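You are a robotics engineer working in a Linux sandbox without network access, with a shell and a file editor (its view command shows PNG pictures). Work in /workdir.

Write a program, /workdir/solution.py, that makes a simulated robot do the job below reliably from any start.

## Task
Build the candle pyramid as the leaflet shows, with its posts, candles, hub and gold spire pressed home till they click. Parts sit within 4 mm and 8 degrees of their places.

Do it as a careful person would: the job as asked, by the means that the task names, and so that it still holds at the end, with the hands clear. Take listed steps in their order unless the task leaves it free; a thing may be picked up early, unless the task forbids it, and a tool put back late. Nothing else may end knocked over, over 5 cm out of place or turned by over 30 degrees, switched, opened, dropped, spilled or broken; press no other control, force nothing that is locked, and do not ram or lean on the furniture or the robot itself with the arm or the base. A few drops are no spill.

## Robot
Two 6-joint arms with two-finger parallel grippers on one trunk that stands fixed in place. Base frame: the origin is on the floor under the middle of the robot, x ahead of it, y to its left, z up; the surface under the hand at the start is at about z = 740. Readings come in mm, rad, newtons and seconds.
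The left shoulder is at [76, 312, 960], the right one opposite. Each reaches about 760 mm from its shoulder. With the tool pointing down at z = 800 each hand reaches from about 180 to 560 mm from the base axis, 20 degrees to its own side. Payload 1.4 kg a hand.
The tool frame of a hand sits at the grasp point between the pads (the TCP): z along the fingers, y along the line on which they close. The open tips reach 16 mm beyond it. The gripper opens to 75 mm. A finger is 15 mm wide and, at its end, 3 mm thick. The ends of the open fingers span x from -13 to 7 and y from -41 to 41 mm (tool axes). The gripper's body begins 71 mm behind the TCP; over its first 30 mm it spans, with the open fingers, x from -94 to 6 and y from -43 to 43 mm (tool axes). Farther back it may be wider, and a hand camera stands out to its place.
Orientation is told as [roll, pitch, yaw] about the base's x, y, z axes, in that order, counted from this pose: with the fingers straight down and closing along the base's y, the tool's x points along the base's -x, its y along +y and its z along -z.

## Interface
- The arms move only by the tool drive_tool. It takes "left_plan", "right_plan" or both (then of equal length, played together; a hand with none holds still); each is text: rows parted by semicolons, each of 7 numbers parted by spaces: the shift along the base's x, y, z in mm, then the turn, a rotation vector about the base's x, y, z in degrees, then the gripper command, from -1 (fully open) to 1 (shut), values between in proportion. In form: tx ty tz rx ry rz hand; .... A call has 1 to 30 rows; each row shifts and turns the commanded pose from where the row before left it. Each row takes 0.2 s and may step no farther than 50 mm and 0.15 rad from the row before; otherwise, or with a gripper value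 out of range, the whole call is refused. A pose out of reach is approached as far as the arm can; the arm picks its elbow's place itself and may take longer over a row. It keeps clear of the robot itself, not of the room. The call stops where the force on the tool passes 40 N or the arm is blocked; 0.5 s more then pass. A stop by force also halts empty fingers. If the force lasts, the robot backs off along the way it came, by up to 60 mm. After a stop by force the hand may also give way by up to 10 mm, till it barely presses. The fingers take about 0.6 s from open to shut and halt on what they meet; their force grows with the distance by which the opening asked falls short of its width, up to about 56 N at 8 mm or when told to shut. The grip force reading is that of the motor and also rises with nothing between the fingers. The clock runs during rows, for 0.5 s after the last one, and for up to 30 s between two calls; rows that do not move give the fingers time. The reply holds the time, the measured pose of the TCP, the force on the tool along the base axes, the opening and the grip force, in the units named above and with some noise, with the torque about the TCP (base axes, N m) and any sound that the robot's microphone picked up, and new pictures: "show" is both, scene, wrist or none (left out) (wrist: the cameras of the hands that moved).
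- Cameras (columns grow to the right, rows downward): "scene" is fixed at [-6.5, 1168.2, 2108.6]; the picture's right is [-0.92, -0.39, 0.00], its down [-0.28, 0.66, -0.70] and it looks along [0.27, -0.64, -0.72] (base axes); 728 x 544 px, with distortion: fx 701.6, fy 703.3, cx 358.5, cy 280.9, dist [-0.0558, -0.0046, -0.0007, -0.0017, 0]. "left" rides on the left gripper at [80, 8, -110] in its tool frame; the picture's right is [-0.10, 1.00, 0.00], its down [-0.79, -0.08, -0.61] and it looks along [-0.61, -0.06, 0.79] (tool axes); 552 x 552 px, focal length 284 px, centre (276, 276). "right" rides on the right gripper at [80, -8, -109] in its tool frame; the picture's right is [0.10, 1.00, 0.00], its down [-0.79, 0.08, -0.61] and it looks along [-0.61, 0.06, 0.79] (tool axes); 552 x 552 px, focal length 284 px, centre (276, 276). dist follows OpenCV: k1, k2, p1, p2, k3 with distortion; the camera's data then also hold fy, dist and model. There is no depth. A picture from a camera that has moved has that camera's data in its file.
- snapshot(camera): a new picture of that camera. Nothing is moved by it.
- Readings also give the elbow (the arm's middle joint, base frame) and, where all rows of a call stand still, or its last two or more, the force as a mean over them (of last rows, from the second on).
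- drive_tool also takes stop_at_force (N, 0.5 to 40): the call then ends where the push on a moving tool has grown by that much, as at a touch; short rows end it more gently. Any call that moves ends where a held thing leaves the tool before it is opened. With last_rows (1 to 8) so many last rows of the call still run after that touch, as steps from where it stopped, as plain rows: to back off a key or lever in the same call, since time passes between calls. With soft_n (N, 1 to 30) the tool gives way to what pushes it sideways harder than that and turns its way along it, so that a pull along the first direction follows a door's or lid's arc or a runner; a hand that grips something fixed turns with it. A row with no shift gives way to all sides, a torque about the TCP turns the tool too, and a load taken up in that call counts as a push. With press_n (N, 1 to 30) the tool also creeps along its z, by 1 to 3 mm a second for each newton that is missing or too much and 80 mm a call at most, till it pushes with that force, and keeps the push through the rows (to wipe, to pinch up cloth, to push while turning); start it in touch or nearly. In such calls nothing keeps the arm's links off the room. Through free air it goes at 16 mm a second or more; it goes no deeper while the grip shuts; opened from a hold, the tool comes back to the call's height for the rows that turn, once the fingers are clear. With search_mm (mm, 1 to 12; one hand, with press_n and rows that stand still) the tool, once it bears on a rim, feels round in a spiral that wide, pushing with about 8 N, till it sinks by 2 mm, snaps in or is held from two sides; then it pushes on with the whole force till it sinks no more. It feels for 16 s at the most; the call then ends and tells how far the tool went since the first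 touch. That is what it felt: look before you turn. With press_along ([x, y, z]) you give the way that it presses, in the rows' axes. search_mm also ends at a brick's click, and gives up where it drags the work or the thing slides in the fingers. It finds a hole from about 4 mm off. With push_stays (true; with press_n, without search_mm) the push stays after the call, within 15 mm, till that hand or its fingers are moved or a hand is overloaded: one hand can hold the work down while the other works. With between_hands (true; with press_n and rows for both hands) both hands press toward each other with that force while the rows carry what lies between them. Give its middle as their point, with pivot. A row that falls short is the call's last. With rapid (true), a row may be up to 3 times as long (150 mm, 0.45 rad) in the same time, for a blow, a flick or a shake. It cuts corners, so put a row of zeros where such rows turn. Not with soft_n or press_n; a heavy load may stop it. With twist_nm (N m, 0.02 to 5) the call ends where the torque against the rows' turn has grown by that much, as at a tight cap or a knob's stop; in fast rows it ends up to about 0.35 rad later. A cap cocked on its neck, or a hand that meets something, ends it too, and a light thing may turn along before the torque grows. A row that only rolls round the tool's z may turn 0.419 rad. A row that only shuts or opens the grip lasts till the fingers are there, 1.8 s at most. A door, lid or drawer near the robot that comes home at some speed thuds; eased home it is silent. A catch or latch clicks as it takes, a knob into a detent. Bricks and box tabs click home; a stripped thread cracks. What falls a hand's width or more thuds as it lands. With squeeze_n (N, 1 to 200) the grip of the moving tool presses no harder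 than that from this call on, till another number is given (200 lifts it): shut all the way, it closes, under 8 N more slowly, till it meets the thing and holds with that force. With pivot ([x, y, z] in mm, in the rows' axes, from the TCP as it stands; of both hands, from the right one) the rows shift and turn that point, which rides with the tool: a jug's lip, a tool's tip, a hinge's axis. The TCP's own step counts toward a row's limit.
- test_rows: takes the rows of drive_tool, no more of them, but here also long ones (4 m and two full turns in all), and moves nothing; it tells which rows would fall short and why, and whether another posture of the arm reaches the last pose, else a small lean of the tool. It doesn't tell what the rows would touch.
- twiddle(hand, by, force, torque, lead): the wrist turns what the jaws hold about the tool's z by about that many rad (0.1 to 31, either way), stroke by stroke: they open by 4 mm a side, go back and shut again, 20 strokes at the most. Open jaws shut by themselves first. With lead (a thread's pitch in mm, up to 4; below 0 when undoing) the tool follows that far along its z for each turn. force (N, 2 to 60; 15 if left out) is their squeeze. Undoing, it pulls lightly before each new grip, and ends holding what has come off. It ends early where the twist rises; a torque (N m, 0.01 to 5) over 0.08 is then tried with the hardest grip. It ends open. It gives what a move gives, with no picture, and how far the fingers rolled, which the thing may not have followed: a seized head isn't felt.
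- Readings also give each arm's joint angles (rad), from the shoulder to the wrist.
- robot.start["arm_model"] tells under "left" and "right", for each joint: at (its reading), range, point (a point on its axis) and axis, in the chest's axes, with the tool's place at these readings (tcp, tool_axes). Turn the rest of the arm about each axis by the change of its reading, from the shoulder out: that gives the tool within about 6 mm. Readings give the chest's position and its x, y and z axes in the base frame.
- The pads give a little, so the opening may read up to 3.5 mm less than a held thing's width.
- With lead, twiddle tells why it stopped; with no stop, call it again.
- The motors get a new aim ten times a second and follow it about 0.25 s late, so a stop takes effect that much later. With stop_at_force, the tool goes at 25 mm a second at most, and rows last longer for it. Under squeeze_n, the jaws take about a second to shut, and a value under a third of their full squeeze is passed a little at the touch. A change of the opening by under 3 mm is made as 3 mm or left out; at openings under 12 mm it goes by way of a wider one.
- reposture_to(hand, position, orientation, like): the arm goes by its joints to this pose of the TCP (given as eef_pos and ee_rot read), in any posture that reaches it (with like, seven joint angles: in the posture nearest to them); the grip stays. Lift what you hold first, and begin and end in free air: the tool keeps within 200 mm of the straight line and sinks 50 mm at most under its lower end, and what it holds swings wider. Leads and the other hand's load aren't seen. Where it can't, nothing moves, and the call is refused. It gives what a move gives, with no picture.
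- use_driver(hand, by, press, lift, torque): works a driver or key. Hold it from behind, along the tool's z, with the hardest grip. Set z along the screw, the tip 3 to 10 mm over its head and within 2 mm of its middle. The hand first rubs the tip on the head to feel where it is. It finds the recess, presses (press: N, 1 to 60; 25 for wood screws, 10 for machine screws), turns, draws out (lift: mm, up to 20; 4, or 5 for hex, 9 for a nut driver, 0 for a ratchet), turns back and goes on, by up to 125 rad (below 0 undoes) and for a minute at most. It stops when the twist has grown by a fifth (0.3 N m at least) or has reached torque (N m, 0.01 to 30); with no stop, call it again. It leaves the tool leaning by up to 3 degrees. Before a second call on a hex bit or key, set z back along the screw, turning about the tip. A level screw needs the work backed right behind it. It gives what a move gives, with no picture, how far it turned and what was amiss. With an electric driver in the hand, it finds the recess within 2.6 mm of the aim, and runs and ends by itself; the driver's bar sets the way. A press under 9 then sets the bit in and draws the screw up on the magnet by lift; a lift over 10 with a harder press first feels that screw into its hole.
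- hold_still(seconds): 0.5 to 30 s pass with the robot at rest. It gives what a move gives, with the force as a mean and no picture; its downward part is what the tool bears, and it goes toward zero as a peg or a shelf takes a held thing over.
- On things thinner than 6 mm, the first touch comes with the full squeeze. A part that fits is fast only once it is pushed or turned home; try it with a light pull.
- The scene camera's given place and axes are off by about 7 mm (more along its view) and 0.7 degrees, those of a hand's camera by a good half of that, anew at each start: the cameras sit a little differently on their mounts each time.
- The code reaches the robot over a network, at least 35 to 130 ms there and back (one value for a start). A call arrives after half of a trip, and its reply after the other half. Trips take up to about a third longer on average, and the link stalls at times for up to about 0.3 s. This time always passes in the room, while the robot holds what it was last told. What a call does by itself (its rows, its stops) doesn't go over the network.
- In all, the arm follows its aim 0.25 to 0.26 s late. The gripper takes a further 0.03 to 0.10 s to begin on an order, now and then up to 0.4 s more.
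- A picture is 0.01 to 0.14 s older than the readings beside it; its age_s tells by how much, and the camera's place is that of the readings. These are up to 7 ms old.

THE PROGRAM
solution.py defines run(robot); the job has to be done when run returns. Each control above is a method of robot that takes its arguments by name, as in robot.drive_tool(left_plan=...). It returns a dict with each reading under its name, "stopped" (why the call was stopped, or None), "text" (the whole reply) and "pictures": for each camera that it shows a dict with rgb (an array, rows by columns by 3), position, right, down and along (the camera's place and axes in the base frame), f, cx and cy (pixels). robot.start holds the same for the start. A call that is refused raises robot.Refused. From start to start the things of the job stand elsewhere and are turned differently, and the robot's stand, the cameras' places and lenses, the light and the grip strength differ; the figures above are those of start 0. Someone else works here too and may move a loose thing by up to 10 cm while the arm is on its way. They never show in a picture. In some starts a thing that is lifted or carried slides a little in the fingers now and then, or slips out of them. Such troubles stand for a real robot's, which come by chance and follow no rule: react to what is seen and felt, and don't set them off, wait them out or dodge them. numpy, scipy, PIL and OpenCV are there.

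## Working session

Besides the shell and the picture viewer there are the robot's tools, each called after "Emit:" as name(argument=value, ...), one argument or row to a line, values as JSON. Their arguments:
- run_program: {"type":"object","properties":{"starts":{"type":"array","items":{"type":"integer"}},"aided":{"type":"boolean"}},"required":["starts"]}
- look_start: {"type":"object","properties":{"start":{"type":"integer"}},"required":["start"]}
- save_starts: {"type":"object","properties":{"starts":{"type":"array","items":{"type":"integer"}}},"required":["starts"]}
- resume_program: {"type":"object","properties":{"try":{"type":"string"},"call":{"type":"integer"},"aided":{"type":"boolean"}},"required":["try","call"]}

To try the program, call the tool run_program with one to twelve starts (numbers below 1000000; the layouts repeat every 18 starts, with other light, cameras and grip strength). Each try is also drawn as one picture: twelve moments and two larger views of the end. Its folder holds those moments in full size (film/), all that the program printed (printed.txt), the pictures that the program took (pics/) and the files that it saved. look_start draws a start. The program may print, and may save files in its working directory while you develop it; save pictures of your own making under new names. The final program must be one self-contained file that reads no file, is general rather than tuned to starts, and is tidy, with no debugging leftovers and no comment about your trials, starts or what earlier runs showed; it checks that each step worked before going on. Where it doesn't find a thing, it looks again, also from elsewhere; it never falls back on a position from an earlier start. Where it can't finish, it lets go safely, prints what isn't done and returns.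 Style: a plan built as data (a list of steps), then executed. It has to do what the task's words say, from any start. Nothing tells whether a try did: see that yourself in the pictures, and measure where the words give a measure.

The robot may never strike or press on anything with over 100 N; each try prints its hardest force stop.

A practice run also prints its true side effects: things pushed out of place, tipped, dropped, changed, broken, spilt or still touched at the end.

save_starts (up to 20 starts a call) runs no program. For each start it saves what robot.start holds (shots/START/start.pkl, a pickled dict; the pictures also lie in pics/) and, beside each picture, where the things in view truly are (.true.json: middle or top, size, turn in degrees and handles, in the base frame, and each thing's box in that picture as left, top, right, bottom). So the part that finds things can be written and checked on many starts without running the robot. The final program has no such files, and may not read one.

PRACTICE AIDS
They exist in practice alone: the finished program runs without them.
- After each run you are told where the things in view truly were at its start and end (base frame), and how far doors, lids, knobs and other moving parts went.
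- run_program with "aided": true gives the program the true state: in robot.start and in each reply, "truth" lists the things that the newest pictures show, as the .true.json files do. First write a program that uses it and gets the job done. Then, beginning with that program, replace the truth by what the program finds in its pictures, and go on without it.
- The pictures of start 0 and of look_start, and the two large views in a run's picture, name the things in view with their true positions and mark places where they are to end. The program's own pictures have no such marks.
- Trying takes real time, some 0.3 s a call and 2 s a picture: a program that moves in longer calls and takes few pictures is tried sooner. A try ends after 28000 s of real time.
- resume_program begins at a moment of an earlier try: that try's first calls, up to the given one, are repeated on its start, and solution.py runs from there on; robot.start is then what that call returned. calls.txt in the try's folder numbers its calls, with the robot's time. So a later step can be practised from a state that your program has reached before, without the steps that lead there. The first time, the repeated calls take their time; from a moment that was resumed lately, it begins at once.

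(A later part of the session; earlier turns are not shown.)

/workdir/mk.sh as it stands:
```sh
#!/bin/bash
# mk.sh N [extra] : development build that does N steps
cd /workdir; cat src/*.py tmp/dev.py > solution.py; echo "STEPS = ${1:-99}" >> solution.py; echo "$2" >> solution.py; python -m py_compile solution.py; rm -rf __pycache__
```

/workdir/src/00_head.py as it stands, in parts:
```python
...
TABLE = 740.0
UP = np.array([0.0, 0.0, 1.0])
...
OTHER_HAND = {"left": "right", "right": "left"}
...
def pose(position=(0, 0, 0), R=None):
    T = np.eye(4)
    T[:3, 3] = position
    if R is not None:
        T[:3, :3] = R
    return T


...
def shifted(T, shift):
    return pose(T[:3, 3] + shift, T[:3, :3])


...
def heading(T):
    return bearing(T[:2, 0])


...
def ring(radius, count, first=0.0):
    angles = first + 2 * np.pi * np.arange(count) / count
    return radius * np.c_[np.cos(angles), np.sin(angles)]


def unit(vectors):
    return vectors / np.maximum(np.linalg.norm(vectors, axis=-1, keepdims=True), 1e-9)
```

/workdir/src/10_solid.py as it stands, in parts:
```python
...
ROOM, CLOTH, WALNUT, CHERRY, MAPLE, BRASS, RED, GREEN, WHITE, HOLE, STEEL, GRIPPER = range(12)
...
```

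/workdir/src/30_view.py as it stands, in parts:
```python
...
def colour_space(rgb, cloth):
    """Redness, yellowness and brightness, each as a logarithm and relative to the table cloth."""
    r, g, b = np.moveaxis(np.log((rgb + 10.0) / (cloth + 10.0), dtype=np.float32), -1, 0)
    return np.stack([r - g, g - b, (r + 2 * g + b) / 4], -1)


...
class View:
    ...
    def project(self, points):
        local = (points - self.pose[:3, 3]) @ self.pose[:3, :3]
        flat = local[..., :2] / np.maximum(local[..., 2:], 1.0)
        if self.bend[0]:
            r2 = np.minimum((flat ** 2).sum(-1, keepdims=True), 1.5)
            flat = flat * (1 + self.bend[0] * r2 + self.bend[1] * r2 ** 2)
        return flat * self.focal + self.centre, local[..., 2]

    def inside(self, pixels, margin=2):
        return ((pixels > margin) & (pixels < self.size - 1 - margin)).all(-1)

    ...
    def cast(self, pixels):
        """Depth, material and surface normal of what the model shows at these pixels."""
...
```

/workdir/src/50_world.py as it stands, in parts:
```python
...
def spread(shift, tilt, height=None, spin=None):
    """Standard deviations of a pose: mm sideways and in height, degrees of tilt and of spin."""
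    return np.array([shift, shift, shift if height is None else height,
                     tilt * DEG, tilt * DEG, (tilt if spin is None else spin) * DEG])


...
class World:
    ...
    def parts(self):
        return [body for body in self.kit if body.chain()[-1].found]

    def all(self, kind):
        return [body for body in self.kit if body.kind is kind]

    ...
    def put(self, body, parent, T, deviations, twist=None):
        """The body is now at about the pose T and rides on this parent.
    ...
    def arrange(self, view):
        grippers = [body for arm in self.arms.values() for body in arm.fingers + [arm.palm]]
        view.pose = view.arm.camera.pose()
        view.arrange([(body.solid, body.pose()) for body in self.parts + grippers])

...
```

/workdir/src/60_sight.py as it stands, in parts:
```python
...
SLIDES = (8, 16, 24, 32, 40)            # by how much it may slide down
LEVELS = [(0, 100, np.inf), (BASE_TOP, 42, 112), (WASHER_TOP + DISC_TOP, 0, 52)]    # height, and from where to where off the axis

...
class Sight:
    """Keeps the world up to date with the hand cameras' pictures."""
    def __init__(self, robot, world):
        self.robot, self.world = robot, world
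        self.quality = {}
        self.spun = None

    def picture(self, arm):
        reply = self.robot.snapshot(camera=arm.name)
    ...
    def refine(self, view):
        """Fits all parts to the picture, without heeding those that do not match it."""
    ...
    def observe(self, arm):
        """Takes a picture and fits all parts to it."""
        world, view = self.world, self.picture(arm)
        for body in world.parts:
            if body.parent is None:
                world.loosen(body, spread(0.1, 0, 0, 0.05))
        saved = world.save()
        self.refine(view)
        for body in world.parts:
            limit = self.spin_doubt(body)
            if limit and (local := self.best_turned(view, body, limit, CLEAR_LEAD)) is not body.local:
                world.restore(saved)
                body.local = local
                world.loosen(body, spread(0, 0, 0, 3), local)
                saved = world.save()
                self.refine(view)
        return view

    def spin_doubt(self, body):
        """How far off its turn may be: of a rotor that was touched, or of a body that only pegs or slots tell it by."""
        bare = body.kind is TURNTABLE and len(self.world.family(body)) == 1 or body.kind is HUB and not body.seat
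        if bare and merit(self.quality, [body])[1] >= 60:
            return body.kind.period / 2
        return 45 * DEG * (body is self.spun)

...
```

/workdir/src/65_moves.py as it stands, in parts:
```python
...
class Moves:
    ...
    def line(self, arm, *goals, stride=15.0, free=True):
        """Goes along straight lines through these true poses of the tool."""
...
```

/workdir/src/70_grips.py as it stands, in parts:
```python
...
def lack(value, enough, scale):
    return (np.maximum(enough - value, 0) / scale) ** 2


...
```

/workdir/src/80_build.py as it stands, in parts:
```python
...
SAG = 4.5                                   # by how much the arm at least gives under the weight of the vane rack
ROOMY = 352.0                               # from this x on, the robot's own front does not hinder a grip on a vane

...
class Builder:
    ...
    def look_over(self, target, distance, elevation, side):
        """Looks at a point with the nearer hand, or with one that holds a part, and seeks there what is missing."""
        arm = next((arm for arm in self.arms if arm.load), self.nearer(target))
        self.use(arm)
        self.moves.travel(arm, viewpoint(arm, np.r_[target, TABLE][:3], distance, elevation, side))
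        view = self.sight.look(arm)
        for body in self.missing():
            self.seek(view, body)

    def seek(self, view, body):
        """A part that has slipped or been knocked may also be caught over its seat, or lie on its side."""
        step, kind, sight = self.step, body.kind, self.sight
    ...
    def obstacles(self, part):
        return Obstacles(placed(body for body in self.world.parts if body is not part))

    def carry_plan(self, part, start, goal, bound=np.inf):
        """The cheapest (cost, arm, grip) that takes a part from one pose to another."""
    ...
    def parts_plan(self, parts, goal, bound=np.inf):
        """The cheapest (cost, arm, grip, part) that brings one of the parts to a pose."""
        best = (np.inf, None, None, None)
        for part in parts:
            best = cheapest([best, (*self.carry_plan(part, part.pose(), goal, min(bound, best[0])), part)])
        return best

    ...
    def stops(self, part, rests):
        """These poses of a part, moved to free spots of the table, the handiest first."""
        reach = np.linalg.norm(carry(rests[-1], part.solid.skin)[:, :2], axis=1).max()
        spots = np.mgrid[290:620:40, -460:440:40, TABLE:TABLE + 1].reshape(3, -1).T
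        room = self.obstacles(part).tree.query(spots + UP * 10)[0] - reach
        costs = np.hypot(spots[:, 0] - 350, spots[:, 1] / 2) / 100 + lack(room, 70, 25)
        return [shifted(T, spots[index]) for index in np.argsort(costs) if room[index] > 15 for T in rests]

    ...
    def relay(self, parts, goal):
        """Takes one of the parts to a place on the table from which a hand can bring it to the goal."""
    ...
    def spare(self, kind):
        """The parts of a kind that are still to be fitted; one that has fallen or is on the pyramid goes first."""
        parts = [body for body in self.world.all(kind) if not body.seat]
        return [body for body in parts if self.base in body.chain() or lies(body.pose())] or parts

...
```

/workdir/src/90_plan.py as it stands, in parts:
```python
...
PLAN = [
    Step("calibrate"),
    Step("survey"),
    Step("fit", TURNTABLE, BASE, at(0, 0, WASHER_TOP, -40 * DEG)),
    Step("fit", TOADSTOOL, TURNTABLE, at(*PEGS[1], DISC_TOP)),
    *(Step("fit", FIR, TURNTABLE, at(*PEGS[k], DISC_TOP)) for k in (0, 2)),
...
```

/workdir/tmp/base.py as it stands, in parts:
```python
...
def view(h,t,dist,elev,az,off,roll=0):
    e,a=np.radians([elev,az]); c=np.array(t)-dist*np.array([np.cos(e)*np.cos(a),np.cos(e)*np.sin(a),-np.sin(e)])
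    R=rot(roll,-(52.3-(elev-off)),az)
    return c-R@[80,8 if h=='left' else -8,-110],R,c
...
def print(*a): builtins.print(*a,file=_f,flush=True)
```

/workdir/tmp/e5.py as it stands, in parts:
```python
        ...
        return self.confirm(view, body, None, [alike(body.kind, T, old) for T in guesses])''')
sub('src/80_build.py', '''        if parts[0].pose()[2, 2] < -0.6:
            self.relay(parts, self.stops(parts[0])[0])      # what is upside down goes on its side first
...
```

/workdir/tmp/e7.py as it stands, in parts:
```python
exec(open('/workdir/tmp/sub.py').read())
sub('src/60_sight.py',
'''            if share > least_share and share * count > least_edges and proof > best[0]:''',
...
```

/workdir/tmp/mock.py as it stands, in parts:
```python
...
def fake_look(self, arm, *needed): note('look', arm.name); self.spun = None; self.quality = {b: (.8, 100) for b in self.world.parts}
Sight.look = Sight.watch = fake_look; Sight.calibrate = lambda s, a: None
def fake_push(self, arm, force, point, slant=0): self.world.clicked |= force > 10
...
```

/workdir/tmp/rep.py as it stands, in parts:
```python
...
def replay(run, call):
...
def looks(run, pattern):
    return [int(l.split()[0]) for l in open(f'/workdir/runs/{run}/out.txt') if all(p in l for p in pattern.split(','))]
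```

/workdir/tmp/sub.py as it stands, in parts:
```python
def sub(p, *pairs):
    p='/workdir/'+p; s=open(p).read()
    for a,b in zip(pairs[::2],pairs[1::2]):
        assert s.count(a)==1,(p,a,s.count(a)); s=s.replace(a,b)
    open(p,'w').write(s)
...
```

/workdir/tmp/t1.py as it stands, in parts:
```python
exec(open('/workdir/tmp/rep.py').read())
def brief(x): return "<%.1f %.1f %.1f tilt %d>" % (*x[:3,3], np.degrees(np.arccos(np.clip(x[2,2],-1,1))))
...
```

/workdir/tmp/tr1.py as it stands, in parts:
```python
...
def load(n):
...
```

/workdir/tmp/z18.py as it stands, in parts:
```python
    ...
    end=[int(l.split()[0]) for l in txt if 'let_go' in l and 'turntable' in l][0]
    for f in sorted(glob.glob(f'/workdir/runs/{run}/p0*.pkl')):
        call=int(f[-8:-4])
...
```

View /workdir/tmp/z.png

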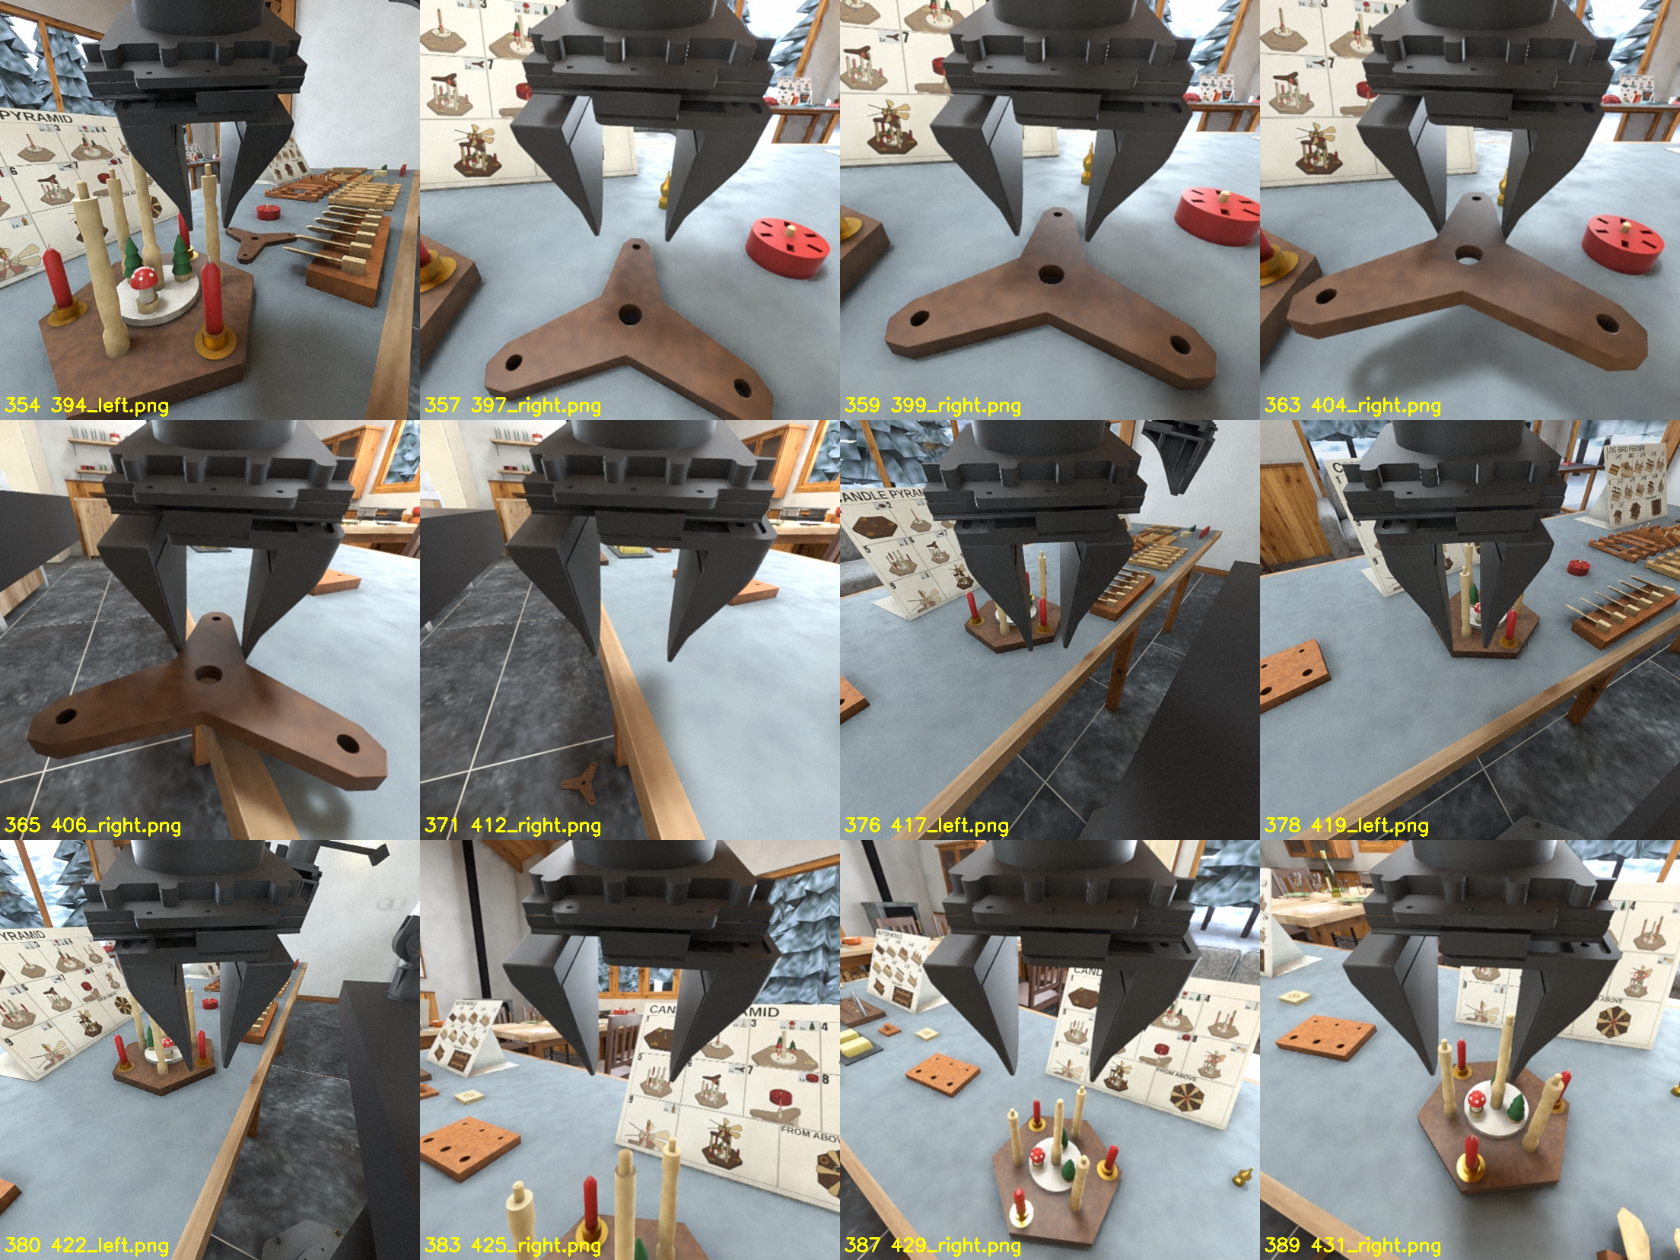

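```bash
cd /workdir && grep -H "set_down" runs/03[3-8]*/out.txt runs/040*/out.txt | sed -e 's/runs.//' -e 's/.out.txt:/ /' | awk '{$3="";$4="";print}' | cut -c1-100 | head -40; python3 - <<'E'
exec(open('/workdir/tmp/sub.py').read())
sub('src/60_sight.py',
'''LEVELS = [''',
'''TABLE_GRID = np.mgrid[200:740:10, -580:580:10, TABLE:TABLE + 1].reshape(3, -1).T
LEVELS = [''',
'''        self.quality = {}
        self.spun = None
''',
'''        self.quality = {}
        self.spun = None
        self.cloth_seen, self.other_seen = np.zeros((2, len(TABLE_GRID)), int)
''',
'''    def spin_doubt(self, body):
''',
'''    def map_table(self, view):
        """Counts, for the spots that a picture shows from steeply above, how often they were bare cloth."""
        pixels, depth = view.project(TABLE_GRID)
        spots = np.flatnonzero(view.inside(pixels) & (depth > 20) & (unit(view.pose[:3, 3] - TABLE_GRID)[:, 2] > 0.55))
        if len(spots):
            spots = spots[view.cast(pixels[spots])[1] <= CLOTH]
            column, row = pixels[spots].round().astype(int).T
            redness, yellowness, brightness = colour_space(view.rgb[row, column], view.cloth).T
            cloth = (np.hypot(redness, yellowness) < 0.13) & (brightness > -0.7)
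            self.cloth_seen[spots] += cloth
            self.other_seen[spots] += ~cloth

    def no_table(self):
        """Spots that lie past the table's edge or under something that is no part of the kit."""
        return TABLE_GRID[self.other_seen > 4 * self.cloth_seen + 1]

    def spin_doubt(self, body):
''',
'''                self.refine(view)
        return view
''',
'''                self.refine(view)
        self.map_table(view)
        return view
''')
sub('src/80_build.py',
'''        spots = np.mgrid[290:620:40, -460:440:40, TABLE:TABLE + 1].reshape(3, -1).T
        room = self.obstacles(part).tree.query(spots + UP * 10)[0] - reach
''',
'''        spots = np.mgrid[290:620:40, -460:440:40, TABLE:TABLE + 1].reshape(3, -1).T
        room = self.obstacles(part).tree.query(spots + UP * 10)[0] - reach
        room[cKDTree(self.sight.no_table()).query(spots)[0] < reach + 10] = 0
''')
E
cat > tmp/t2.py <<'E'
import sys
exec(open('/workdir/tmp/rep.py').read())
ims=[]
for run in sys.argv[1:]:
    ps = sorted(glob.glob(f'/workdir/runs/{run}/p0*.pkl'))
    S = Sight(None, None)
    for p in ps[:7] if ONLY else ps[:100]:
        b, w, arm, v = replay(run, int(p[-8:-4]))
        S.map_table(v)
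    pickle.dump((S.cloth_seen, S.other_seen), open(f'/workdir/tmp/map_{run}.pkl', 'wb'))
    bad = (S.other_seen > 4 * S.cloth_seen + 1).reshape(54, 116); unseen = ((S.other_seen + S.cloth_seen) == 0).reshape(54, 116); half = (S.other_seen > S.cloth_seen).reshape(54, 116)
    im = np.full((54, 116, 3), 200, 'u1'); im[unseen] = (200, 120, 0); im[half] = (0, 200, 200); im[bad] = (0, 0, 160)
    im = cv2.resize(im[::-1, ::-1], None, fx=4, fy=4, interpolation=cv2.INTER_NEAREST); cv2.line(im, (0, (54-9)*4-2), (464, (54-9)*4-2), (0,0,0), 1); cv2.putText(im, run, (5, 14), 0, 0.45, (0, 0, 0), 1); ims.append(cv2.copyMakeBorder(im,2,2,2,2,0))
while len(ims) % 3: ims.append(ims[0] * 0)
cv2.imwrite('/workdir/tmp/z.png', np.vstack([np.hstack(ims[k:k + 3]) for k in range(0, len(ims), 3)]))
E
sed -i '1a ONLY=False' tmp/t2.py; time python3 tmp/t2.py $(cd runs; ls -d 040_* 038_start439 038_start440 038_start441 038_start445 038_start446 036_start424)
```

```text
033_start402 258   set_down left <330.0 60.0 740.0 p0 h-2>
033_start402 346   set_down right <290.0 140.0 740.0 p0 h49>
033_start403 272   set_down left <330.0 100.0 740.0 p0 h33>
033_start403 424   set_down right <290.0 140.0 740.0 p0 h55>
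033_start404 277   set_down left <330.0 20.0 740.0 p0 h26>
033_start405 334   set_down left <330.0 100.0 740.0 p0 h25>
033_start407 263   set_down left <330.0 20.0 740.0 p0 h-3>
033_start407 358   set_down right <290.0 100.0 740.0 p0 h-43>
033_start408 338   set_down right <290.0 100.0 740.0 p0 h-35>
033_start409 257   set_down left <330.0 20.0 740.0 p0 h8>
033_start409 351   set_down right <290.0 100.0 740.0 p0 h-50>
033_start411 271   set_down left <330.0 -20.0 740.0 p0 h-14>
034_start412 258   set_down left <330.0 60.0 740.0 p0 h25>
034_start412 350   set_down right <290.0 100.0 740.0 p0 h52>
034_start414 250   set_down left <330.0 100.0 740.0 p0 h-15>
034_start414 346   set_down right <290.0 140.0 740.0 p0 h-9>
034_start416 275   set_down left <330.0 -20.0 740.0 p0 h-26>
034_start416 368   set_down right <290.0 100.0 740.0 p0 h-33>
034_start418 260   set_down left <330.0 20.0 740.0 p0 h0>
034_start418 356   set_down right <290.0 100.0 740.0 p0 h-47>
034_start420 267   set_down left <330.0 60.0 740.0 p0 h-2>
034_start420 354   set_down right <290.0 140.0 740.0 p0 h49>
034_start421 262   set_down left <330.0 100.0 740.0 p0 h32>
034_start421 350   set_down right <290.0 140.0 740.0 p0 h55>
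034_start422 270   set_down left <330.0 20.0 740.0 p0 h27>
034_start423 267   set_down left <330.0 100.0 740.0 p0 h24>
035_start414 74   set_down right <286.3 48.6 768.4 p90 h72>
036_start424 316   set_down left <330.0 20.0 740.0 p0 h-5>
036_start425 270   set_down left <330.0 20.0 740.0 p0 h-5>
036_start425 371   set_down right <290.0 100.0 740.0 p0 h-45>
036_start425 481   set_down right <336.5 -24.7 825.7 p90 h144>
036_start426 335   set_down right <290.0 100.0 740.0 p0 h-35>
036_start427 269   set_down left <330.0 20.0 740.0 p0 h8>
036_start427 355   set_down right <290.0 100.0 740.0 p0 h-50>
036_start428 330   set_down right <290.0 140.0 740.0 p0 h-42>
036_start429 266   set_down left <330.0 -20.0 740.0 p0 h-13>
036_start430 263   set_down left <330.0 60.0 740.0 p0 h24>
036_start430 360   set_down right <290.0 100.0 740.0 p0 h52>
036_start431 733   set_down right <295.8 37.8 747.1 p88 h-108>
036_start432 261   set_down left <330.0 100.0 740.0 p0 h-16>
real	0m28.170s
user	0m51.689s
sys	0m0.986s
```

View /workdir/tmp/z.png

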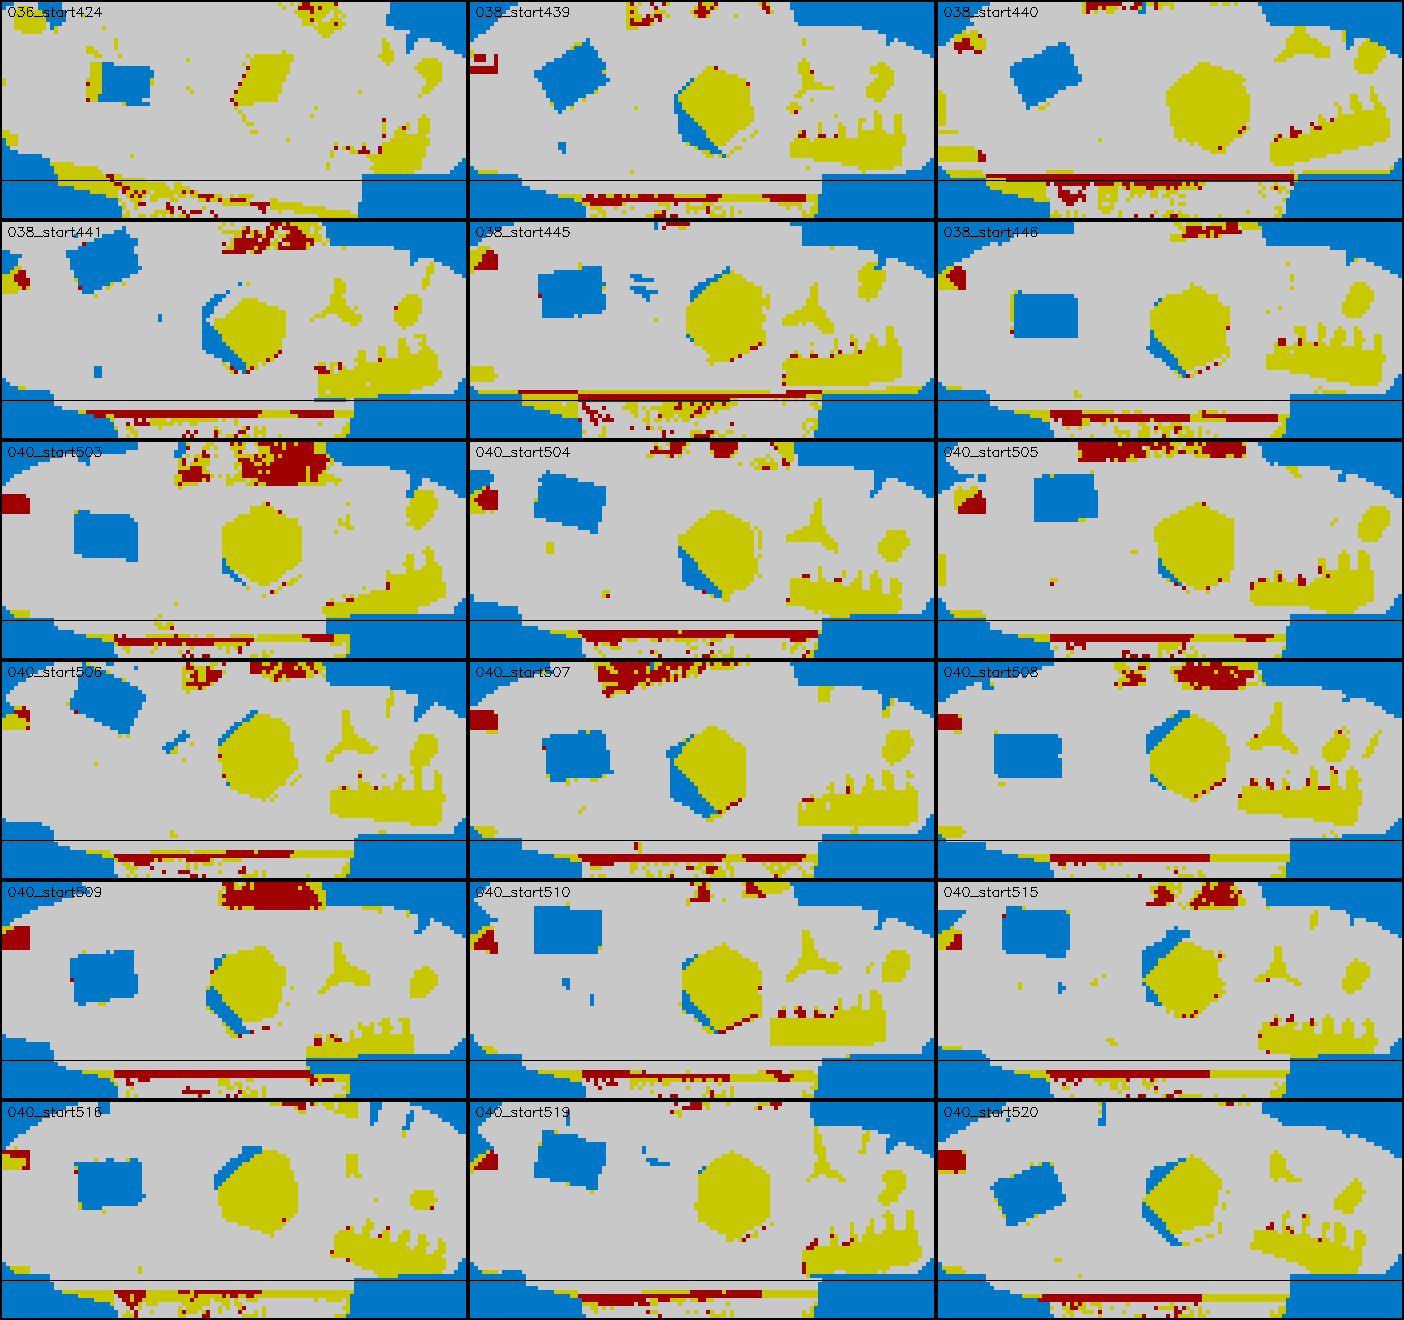

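```bash
cd /workdir && python3 - <<'E'
exec(open('/workdir/tmp/sub.py').read())
s=open('src/60_sight.py').read()
a=s.index('    def map_table'); b=s.index('    def spin_doubt')
s=s[:a]+'''    def map_table(self, view):
        """Votes on each spot of the table that a picture shows from steeply above, well clear of the known parts."""
        pixels, depth = view.project(TABLE_GRID)
        shows = view.inside(pixels) & (depth > 20) & (unit(view.pose[:3, 3] - TABLE_GRID)[:, 2] > 0.55)
        self.world.arrange(view)
        for offset in ring(12, 6):
            shows &= view.cast(pixels + offset)[1] <= CLOTH
        column, row = pixels[shows].round().astype(int).T
        redness, yellowness, _ = colour_space(view.rgb[row, column], view.cloth).T
        self.bare[shows] += np.where(np.hypot(redness, yellowness) < 0.15, 1, -1)

'''+s[b:]
open('src/60_sight.py','w').write(s)
sub('src/60_sight.py','''        self.map_table(view)
        return view
''','''        return view
''','''        self.cloth_seen, self.other_seen = np.zeros((2, len(TABLE_GRID)), int)
''','''        self.bare = np.zeros(len(TABLE_GRID))   # below 0 on the table's rim and on things that are not of the kit
''')
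sub('src/80_build.py','''        room[cKDTree(self.sight.no_table()).query(spots)[0] < reach + 10] = 0
''','''        room[cKDTree(TABLE_GRID[self.sight.bare < 0]).query(spots)[0] < reach + 10] = 0
''','''            self.seek(view, body)

''','''            self.seek(view, body)
        self.sight.map_table(view)

''')
E
cat > tmp/t2.py <<'E'
import sys
exec(open('/workdir/tmp/rep.py').read())
ims=[]
for run in sys.argv[1:]:
    ps = sorted(glob.glob(f'/workdir/runs/{run}/p0*.pkl'))
    n = int([l for l in open(f'/workdir/runs/{run}/out.txt') if 'STEP 2 ' in l][0].split()[0])
    bare = 0
    for k, p in enumerate(ps):
        if int(p[-8:-4]) > n: break
        b, w, arm, v = replay(run, int(p[-8:-4]))
        left = list(w.kit)
        for body in left: body.found = False; body.parent = None
        for name, T, q, held in pickle.load(open(ps[k + 1], 'rb'))[5]:
            body = next(x for x in left if x.kind.name == name); left.remove(body); w.put(body, None, T, spread(0.3, 0.2))
        o = w.arms[OTHER_HAND[arm.name]]
        S = Sight(None, w); S.map_table(v); bare = bare + S.bare
    pickle.dump(bare, open(f'/workdir/tmp/map_{run}.pkl', 'wb'))
    bare = bare.reshape(54, 116)
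    im = np.full((54, 116, 3), 200, 'u1'); im[bare == 0] = (200, 120, 0); im[bare < 0] = (0, 0, 160)
    im = cv2.resize(im[::-1, ::-1], None, fx=4, fy=4, interpolation=cv2.INTER_NEAREST); cv2.line(im, (0, (54-9)*4-2), (464, (54-9)*4-2), (0,0,0), 1); cv2.putText(im, run, (5, 14), 0, 0.45, (0, 0, 0), 1); ims.append(cv2.copyMakeBorder(im,2,2,2,2,0))
while len(ims) % 3: ims.append(ims[0] * 0)
cv2.imwrite('/workdir/tmp/z.png', np.vstack([np.hstack(ims[k:k + 3]) for k in range(0, len(ims), 3)]))
E
time python3 tmp/t2.py $(cd runs; ls -d 040_* 038_start439 038_start440 038_start441 038_start445 038_start446 036_start424)
```

```text
real	0m6.712s
user	0m12.817s
sys	0m0.120s
```

View /workdir/tmp/z.png

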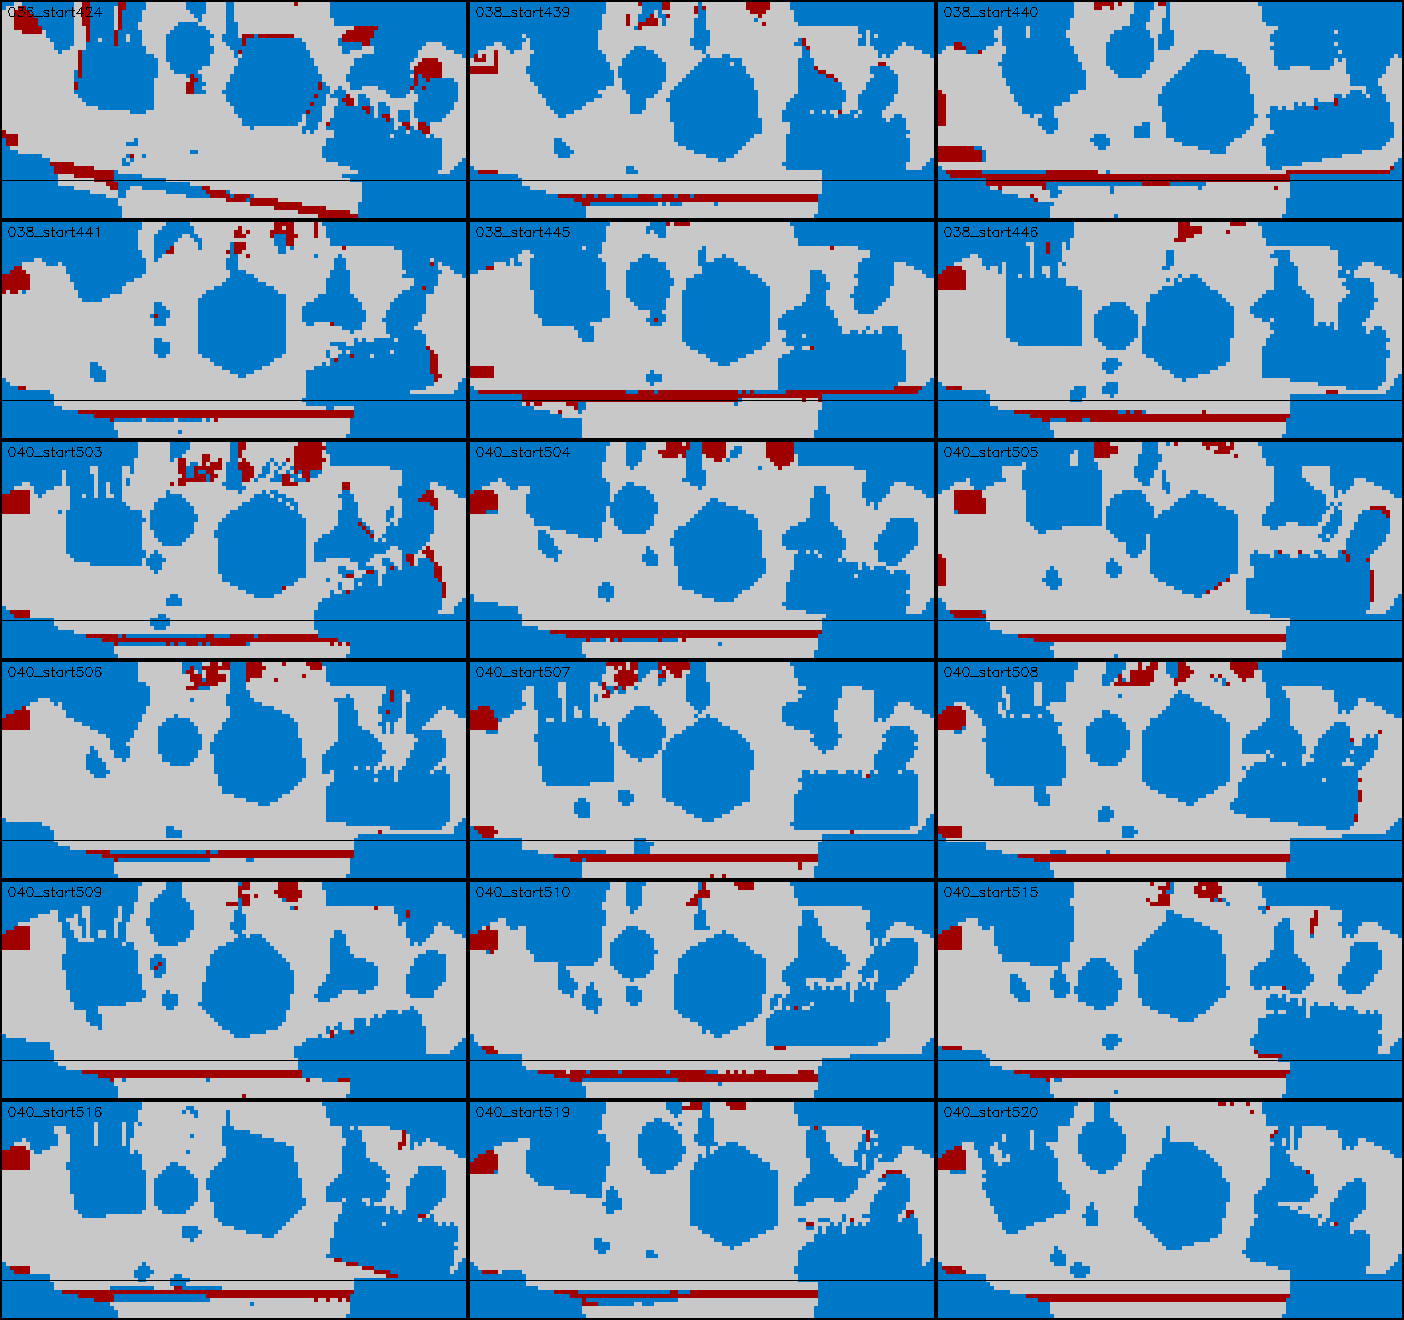

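```bash
cd /workdir && python3 - <<'E'
exec(open('/workdir/tmp/sub.py').read())
sub('src/60_sight.py','< 0.15, 1, -1)','< 0.15, 1, -1.5)')
sub('src/80_build.py','''        room[cKDTree(TABLE_GRID[self.sight.bare < 0]).query(spots)[0] < reach + 10] = 0
        costs = np.hypot(spots[:, 0] - 350, spots[:, 1] / 2) / 100 + lack(room, 70, 25)
        return [shifted(T, spots[index]) for index in np.argsort(costs) if room[index] > 15 for T in rests]
''','''        inland = cKDTree(TABLE_GRID[self.sight.bare < 0]).query(spots)[0]
        costs = np.hypot(spots[:, 0] - 350, spots[:, 1] / 2) / 100 + lack(room, 70, 25) + lack(inland, reach + 20, 30)
        return [shifted(T, spots[k]) for k in np.argsort(costs) if room[k] > 15 and inland[k] > INLAND for T in rests]
''','''ROOMY = 352.0 ''','''INLAND = 50.0                               # how far from the table's rim a part is set down, at the least
ROOMY = 352.0 ''')
E
python3 tmp/t2.py $(cd runs; ls -d 040_* 038_start439 038_start440 038_start441 038_start445 038_start446 036_start424)
cat > tmp/t3.py <<'E'
import sys, time
exec(open('/workdir/tmp/ck.py').read())
def brief(x): return "<%.0f %.0f %.0f h%d>" % (*x[:3,3], np.degrees(heading(x)))
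for run in sys.argv[1:]:
    log = open(f'/workdir/runs/{run}/out.txt').read().split('=== STEP ')
    steps = [int(s.split()[0]) for s in log[1:] if ' relay ' in s]
    cks = sorted(glob.glob(f'/workdir/runs/{run}/ck_*.pkl'), key=lambda f: float(os.path.basename(f).split('_')[1]))
    bare = pickle.load(open(f'/workdir/tmp/map_{run}.pkl', 'rb'))
    for k in steps:
        out = []
        for use in (0, 1):
            b = load(cks[k - 1]); b.sight.bare = bare * use + 0.0
            if not use: b.sight.bare[0] = -1
            step = PLAN[k]; host = b.world.all(step.host)[0]; goal = host.pose() @ step.seat; parts = b.spare(step.kind); got = []
            b.pick = lambda arm, part, grip: got.extend([arm, part, grip]); b.set_down = lambda arm, T: got.append(T)
            t = time.time(); direct = b.parts_plan(parts, goal)[0]; b.relay(parts, goal)
            if got:
                c1 = b.carry_plan(got[1], got[1].pose(), got[3])[0]; c2, a2, _ = b.carry_plan(got[1], got[3], goal)
                out.append('%s %s %.1f + %s %.1f inland %.0f (%.0fs)' % (got[0].name, brief(got[3]), c1, a2.name, c2, cKDTree(TABLE_GRID[bare < 0]).query(got[3][:3, 3])[0], time.time() - t))
            else: out.append('NONE')
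        print(run, k, step.kind.name, 'direct %.1f' % direct, ' || '.join(out), flush=True)
E
(python3 tmp/t3.py $(cd runs; ls -d 040_start50*) > tmp/o1.txt 2>&1 &) ; python3 tmp/t3.py $(cd runs; ls -d 040_start5[12]* 038_start439 038_start440 038_start441 038_start445 038_start446 036_start424); sleep 5; cat tmp/o1.txt
```

```text
036_start424 10 candle direct inf left <330 20 740 h-5> 0.0 + right 0.0 inland 70 (2s) || left <330 20 740 h-5> 0.0 + right 0.0 inland 70 (2s)
038_start439 10 candle direct inf left <330 100 740 h33> 0.0 + right 0.2 inland 80 (3s) || left <330 100 740 h33> 0.0 + right 0.2 inland 80 (3s)
038_start439 13 crown plate direct 12.2 right <290 140 740 h55> 2.7 + right 1.3 inland 40 (3s) || right <330 180 740 h55> 4.6 + right 1.3 inland 80 (3s)
038_start440 10 candle direct inf left <330 20 740 h25> 0.0 + right 0.3 inland 30 (2s) || left <370 60 740 h25> 0.0 + right 0.3 inland 70 (2s)
038_start441 10 candle direct inf left <330 100 740 h24> 0.0 + right 0.1 inland 70 (2s) || left <330 100 740 h24> 0.0 + right 0.1 inland 70 (2s)
038_start445 10 candle direct inf left <330 20 740 h8> 0.0 + right 0.1 inland 20 (2s) || left <370 60 740 h8> 0.0 + right 0.1 inland 60 (2s)
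038_start445 13 crown plate direct 12.9 right <290 100 740 h-50> 2.7 + right 1.4 inland 0 (2s) || right <370 140 740 h-50> 4.3 + right 1.4 inland 60 (2s)
038_start446 13 crown plate direct 12.3 right <290 100 740 h-43> 2.7 + right 1.4 inland 30 (2s) || right <330 140 740 h-43> 3.5 + right 1.5 inland 70 (2s)
040_start510 10 candle direct inf left <330 60 740 h-2> 0.0 + right 0.1 inland 70 (3s) || left <330 60 740 h-2> 0.0 + right 0.1 inland 70 (3s)
040_start510 13 crown plate direct 13.3 right <290 140 740 h49> 2.9 + right 1.4 inland 30 (2s) || right <330 140 740 h9> 4.5 + right 1.6 inland 70 (4s)
040_start515 10 candle direct inf left <330 20 740 h-5> 0.0 + right 0.2 inland 70 (2s) || left <330 20 740 h-5> 0.0 + right 0.2 inland 70 (2s)
040_start515 13 crown plate direct inf right <290 100 740 h-44> 2.7 + right 1.7 inland 30 (2s) || right <330 140 740 h35> 3.4 + right 1.7 inland 70 (2s)
040_start516 13 crown plate direct inf right <290 100 740 h-35> 2.7 + right 1.5 inland 20 (2s) || right <330 100 740 h44> 2.7 + right 1.4 inland 60 (2s)
040_start519 10 candle direct inf left <330 -20 740 h-14> 0.0 + right 0.2 inland 70 (1s) || left <330 -20 740 h-14> 0.0 + right 0.2 inland 70 (1s)
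040_start520 10 candle direct inf left <330 60 740 h24> 0.0 + right 0.0 inland 80 (3s) || left <330 60 740 h24> 0.0 + right 0.0 inland 80 (3s)
040_start520 13 crown plate direct inf right <290 100 740 h52> 2.7 + right 2.0 inland 40 (3s) || right <330 100 740 h12> 2.9 + right 2.3 inland 80 (3s)
040_start504 10 candle direct inf left <330 100 740 h-15> 0.0 + right 0.2 inland 70 (3s) || left <330 100 740 h-15> 0.0 + right 0.2 inland 70 (3s)
040_start504 13 crown plate direct 11.6 right <290 140 740 h-10> 3.0 + right 1.6 inland 30 (2s) || right <330 180 740 h-50> 4.5 + right 1.3 inland 70 (2s)
040_start506 10 candle direct inf left <330 -20 740 h-25> 0.0 + right 0.3 inland 70 (1s) || left <330 -20 740 h-25> 0.0 + right 0.3 inland 70 (1s)
040_start506 13 crown plate direct 12.4 right <290 100 740 h-33> 2.7 + right 1.3 inland 30 (2s) || right <330 140 740 h46> 3.1 + right 1.3 inland 70 (2s)
040_start508 10 candle direct inf left <330 20 740 h0> 0.0 + right 0.1 inland 80 (2s) || left <330 20 740 h0> 0.0 + right 0.1 inland 80 (2s)
040_start508 13 crown plate direct inf right <290 100 740 h-47> 2.8 + right 1.7 inland 40 (3s) || right <330 100 740 h-47> 2.9 + right 1.8 inland 80 (2s)
040_start508 14 hub direct 0.6 right <330 60 740 h-16> 0.5 + right 0.3 inland 80 (1s) || right <330 60 740 h-16> 0.5 + right 0.3 inland 80 (1s)
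```

```bash
cd /workdir && sed -i 's/Sight.calibrate = lambda s, a: None/Sight.calibrate = Sight.map_table = lambda s, a: None/' tmp/mock.py && ./mk.sh 99 "MAX_TROUBLES=24; MAX_CALLS=1200; FORCE_DROPS=False" && python3 tmp/mock.py 13 | tail -5; grep -c . /tmp/mock/out.txt; grep "TROUBLE\|set_down\|GAVE" /tmp/mock/out.txt; cat src/*.py > solution.py && cp solution.py final_042.py && awk 'length>130{print FNR": "length}' solution.py; diff final_041.py final_042.py
```

```text
13 calls 387 time 760.5000000000002 real 86.31654238700867
844
145  269   71    set_down left <330.0 20.0 740.0 p0 h8>
195  357   76    set_down right <290.0 100.0 740.0 p0 h-50>
946a947
> TABLE_GRID = np.mgrid[200:740:10, -580:580:10, TABLE:TABLE + 1].reshape(3, -1).T
988a990
>         self.bare = np.zeros(len(TABLE_GRID))   # below 0 on the table's rim and on things that are not of the kit
1030a1033,1043
>     def map_table(self, view):
>         """Votes on each spot of the table that a picture shows from steeply above, well clear of the known parts."""
>         pixels, depth = view.project(TABLE_GRID)
>         shows = view.inside(pixels) & (depth > 20) & (unit(view.pose[:3, 3] - TABLE_GRID)[:, 2] > 0.55)
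>         self.world.arrange(view)
>         for offset in ring(12, 6):
>             shows &= view.cast(pixels + offset)[1] <= CLOTH
>         column, row = pixels[shows].round().astype(int).T
>         redness, yellowness, _ = colour_space(view.rgb[row, column], view.cloth).T
>         self.bare[shows] += np.where(np.hypot(redness, yellowness) < 0.15, 1, -1.5)
> 
1608a1622
> INLAND = 50.0                               # how far from the table's rim a part is set down, at the least
1701a1716
>         self.sight.map_table(view)
1805,1806c1820,1822
<         costs = np.hypot(spots[:, 0] - 350, spots[:, 1] / 2) / 100 + lack(room, 70, 25)
<         return [shifted(T, spots[index]) for index in np.argsort(costs) if room[index] > 15 for T in rests]
---
>         inland = cKDTree(TABLE_GRID[self.sight.bare < 0]).query(spots)[0]
>         costs = np.hypot(spots[:, 0] - 350, spots[:, 1] / 2) / 100 + lack(room, 70, 25) + lack(inland, reach + 20, 30)
>         return [shifted(T, spots[k]) for k in np.argsort(costs) if room[k] > 15 and inland[k] > INLAND for T in rests]
```

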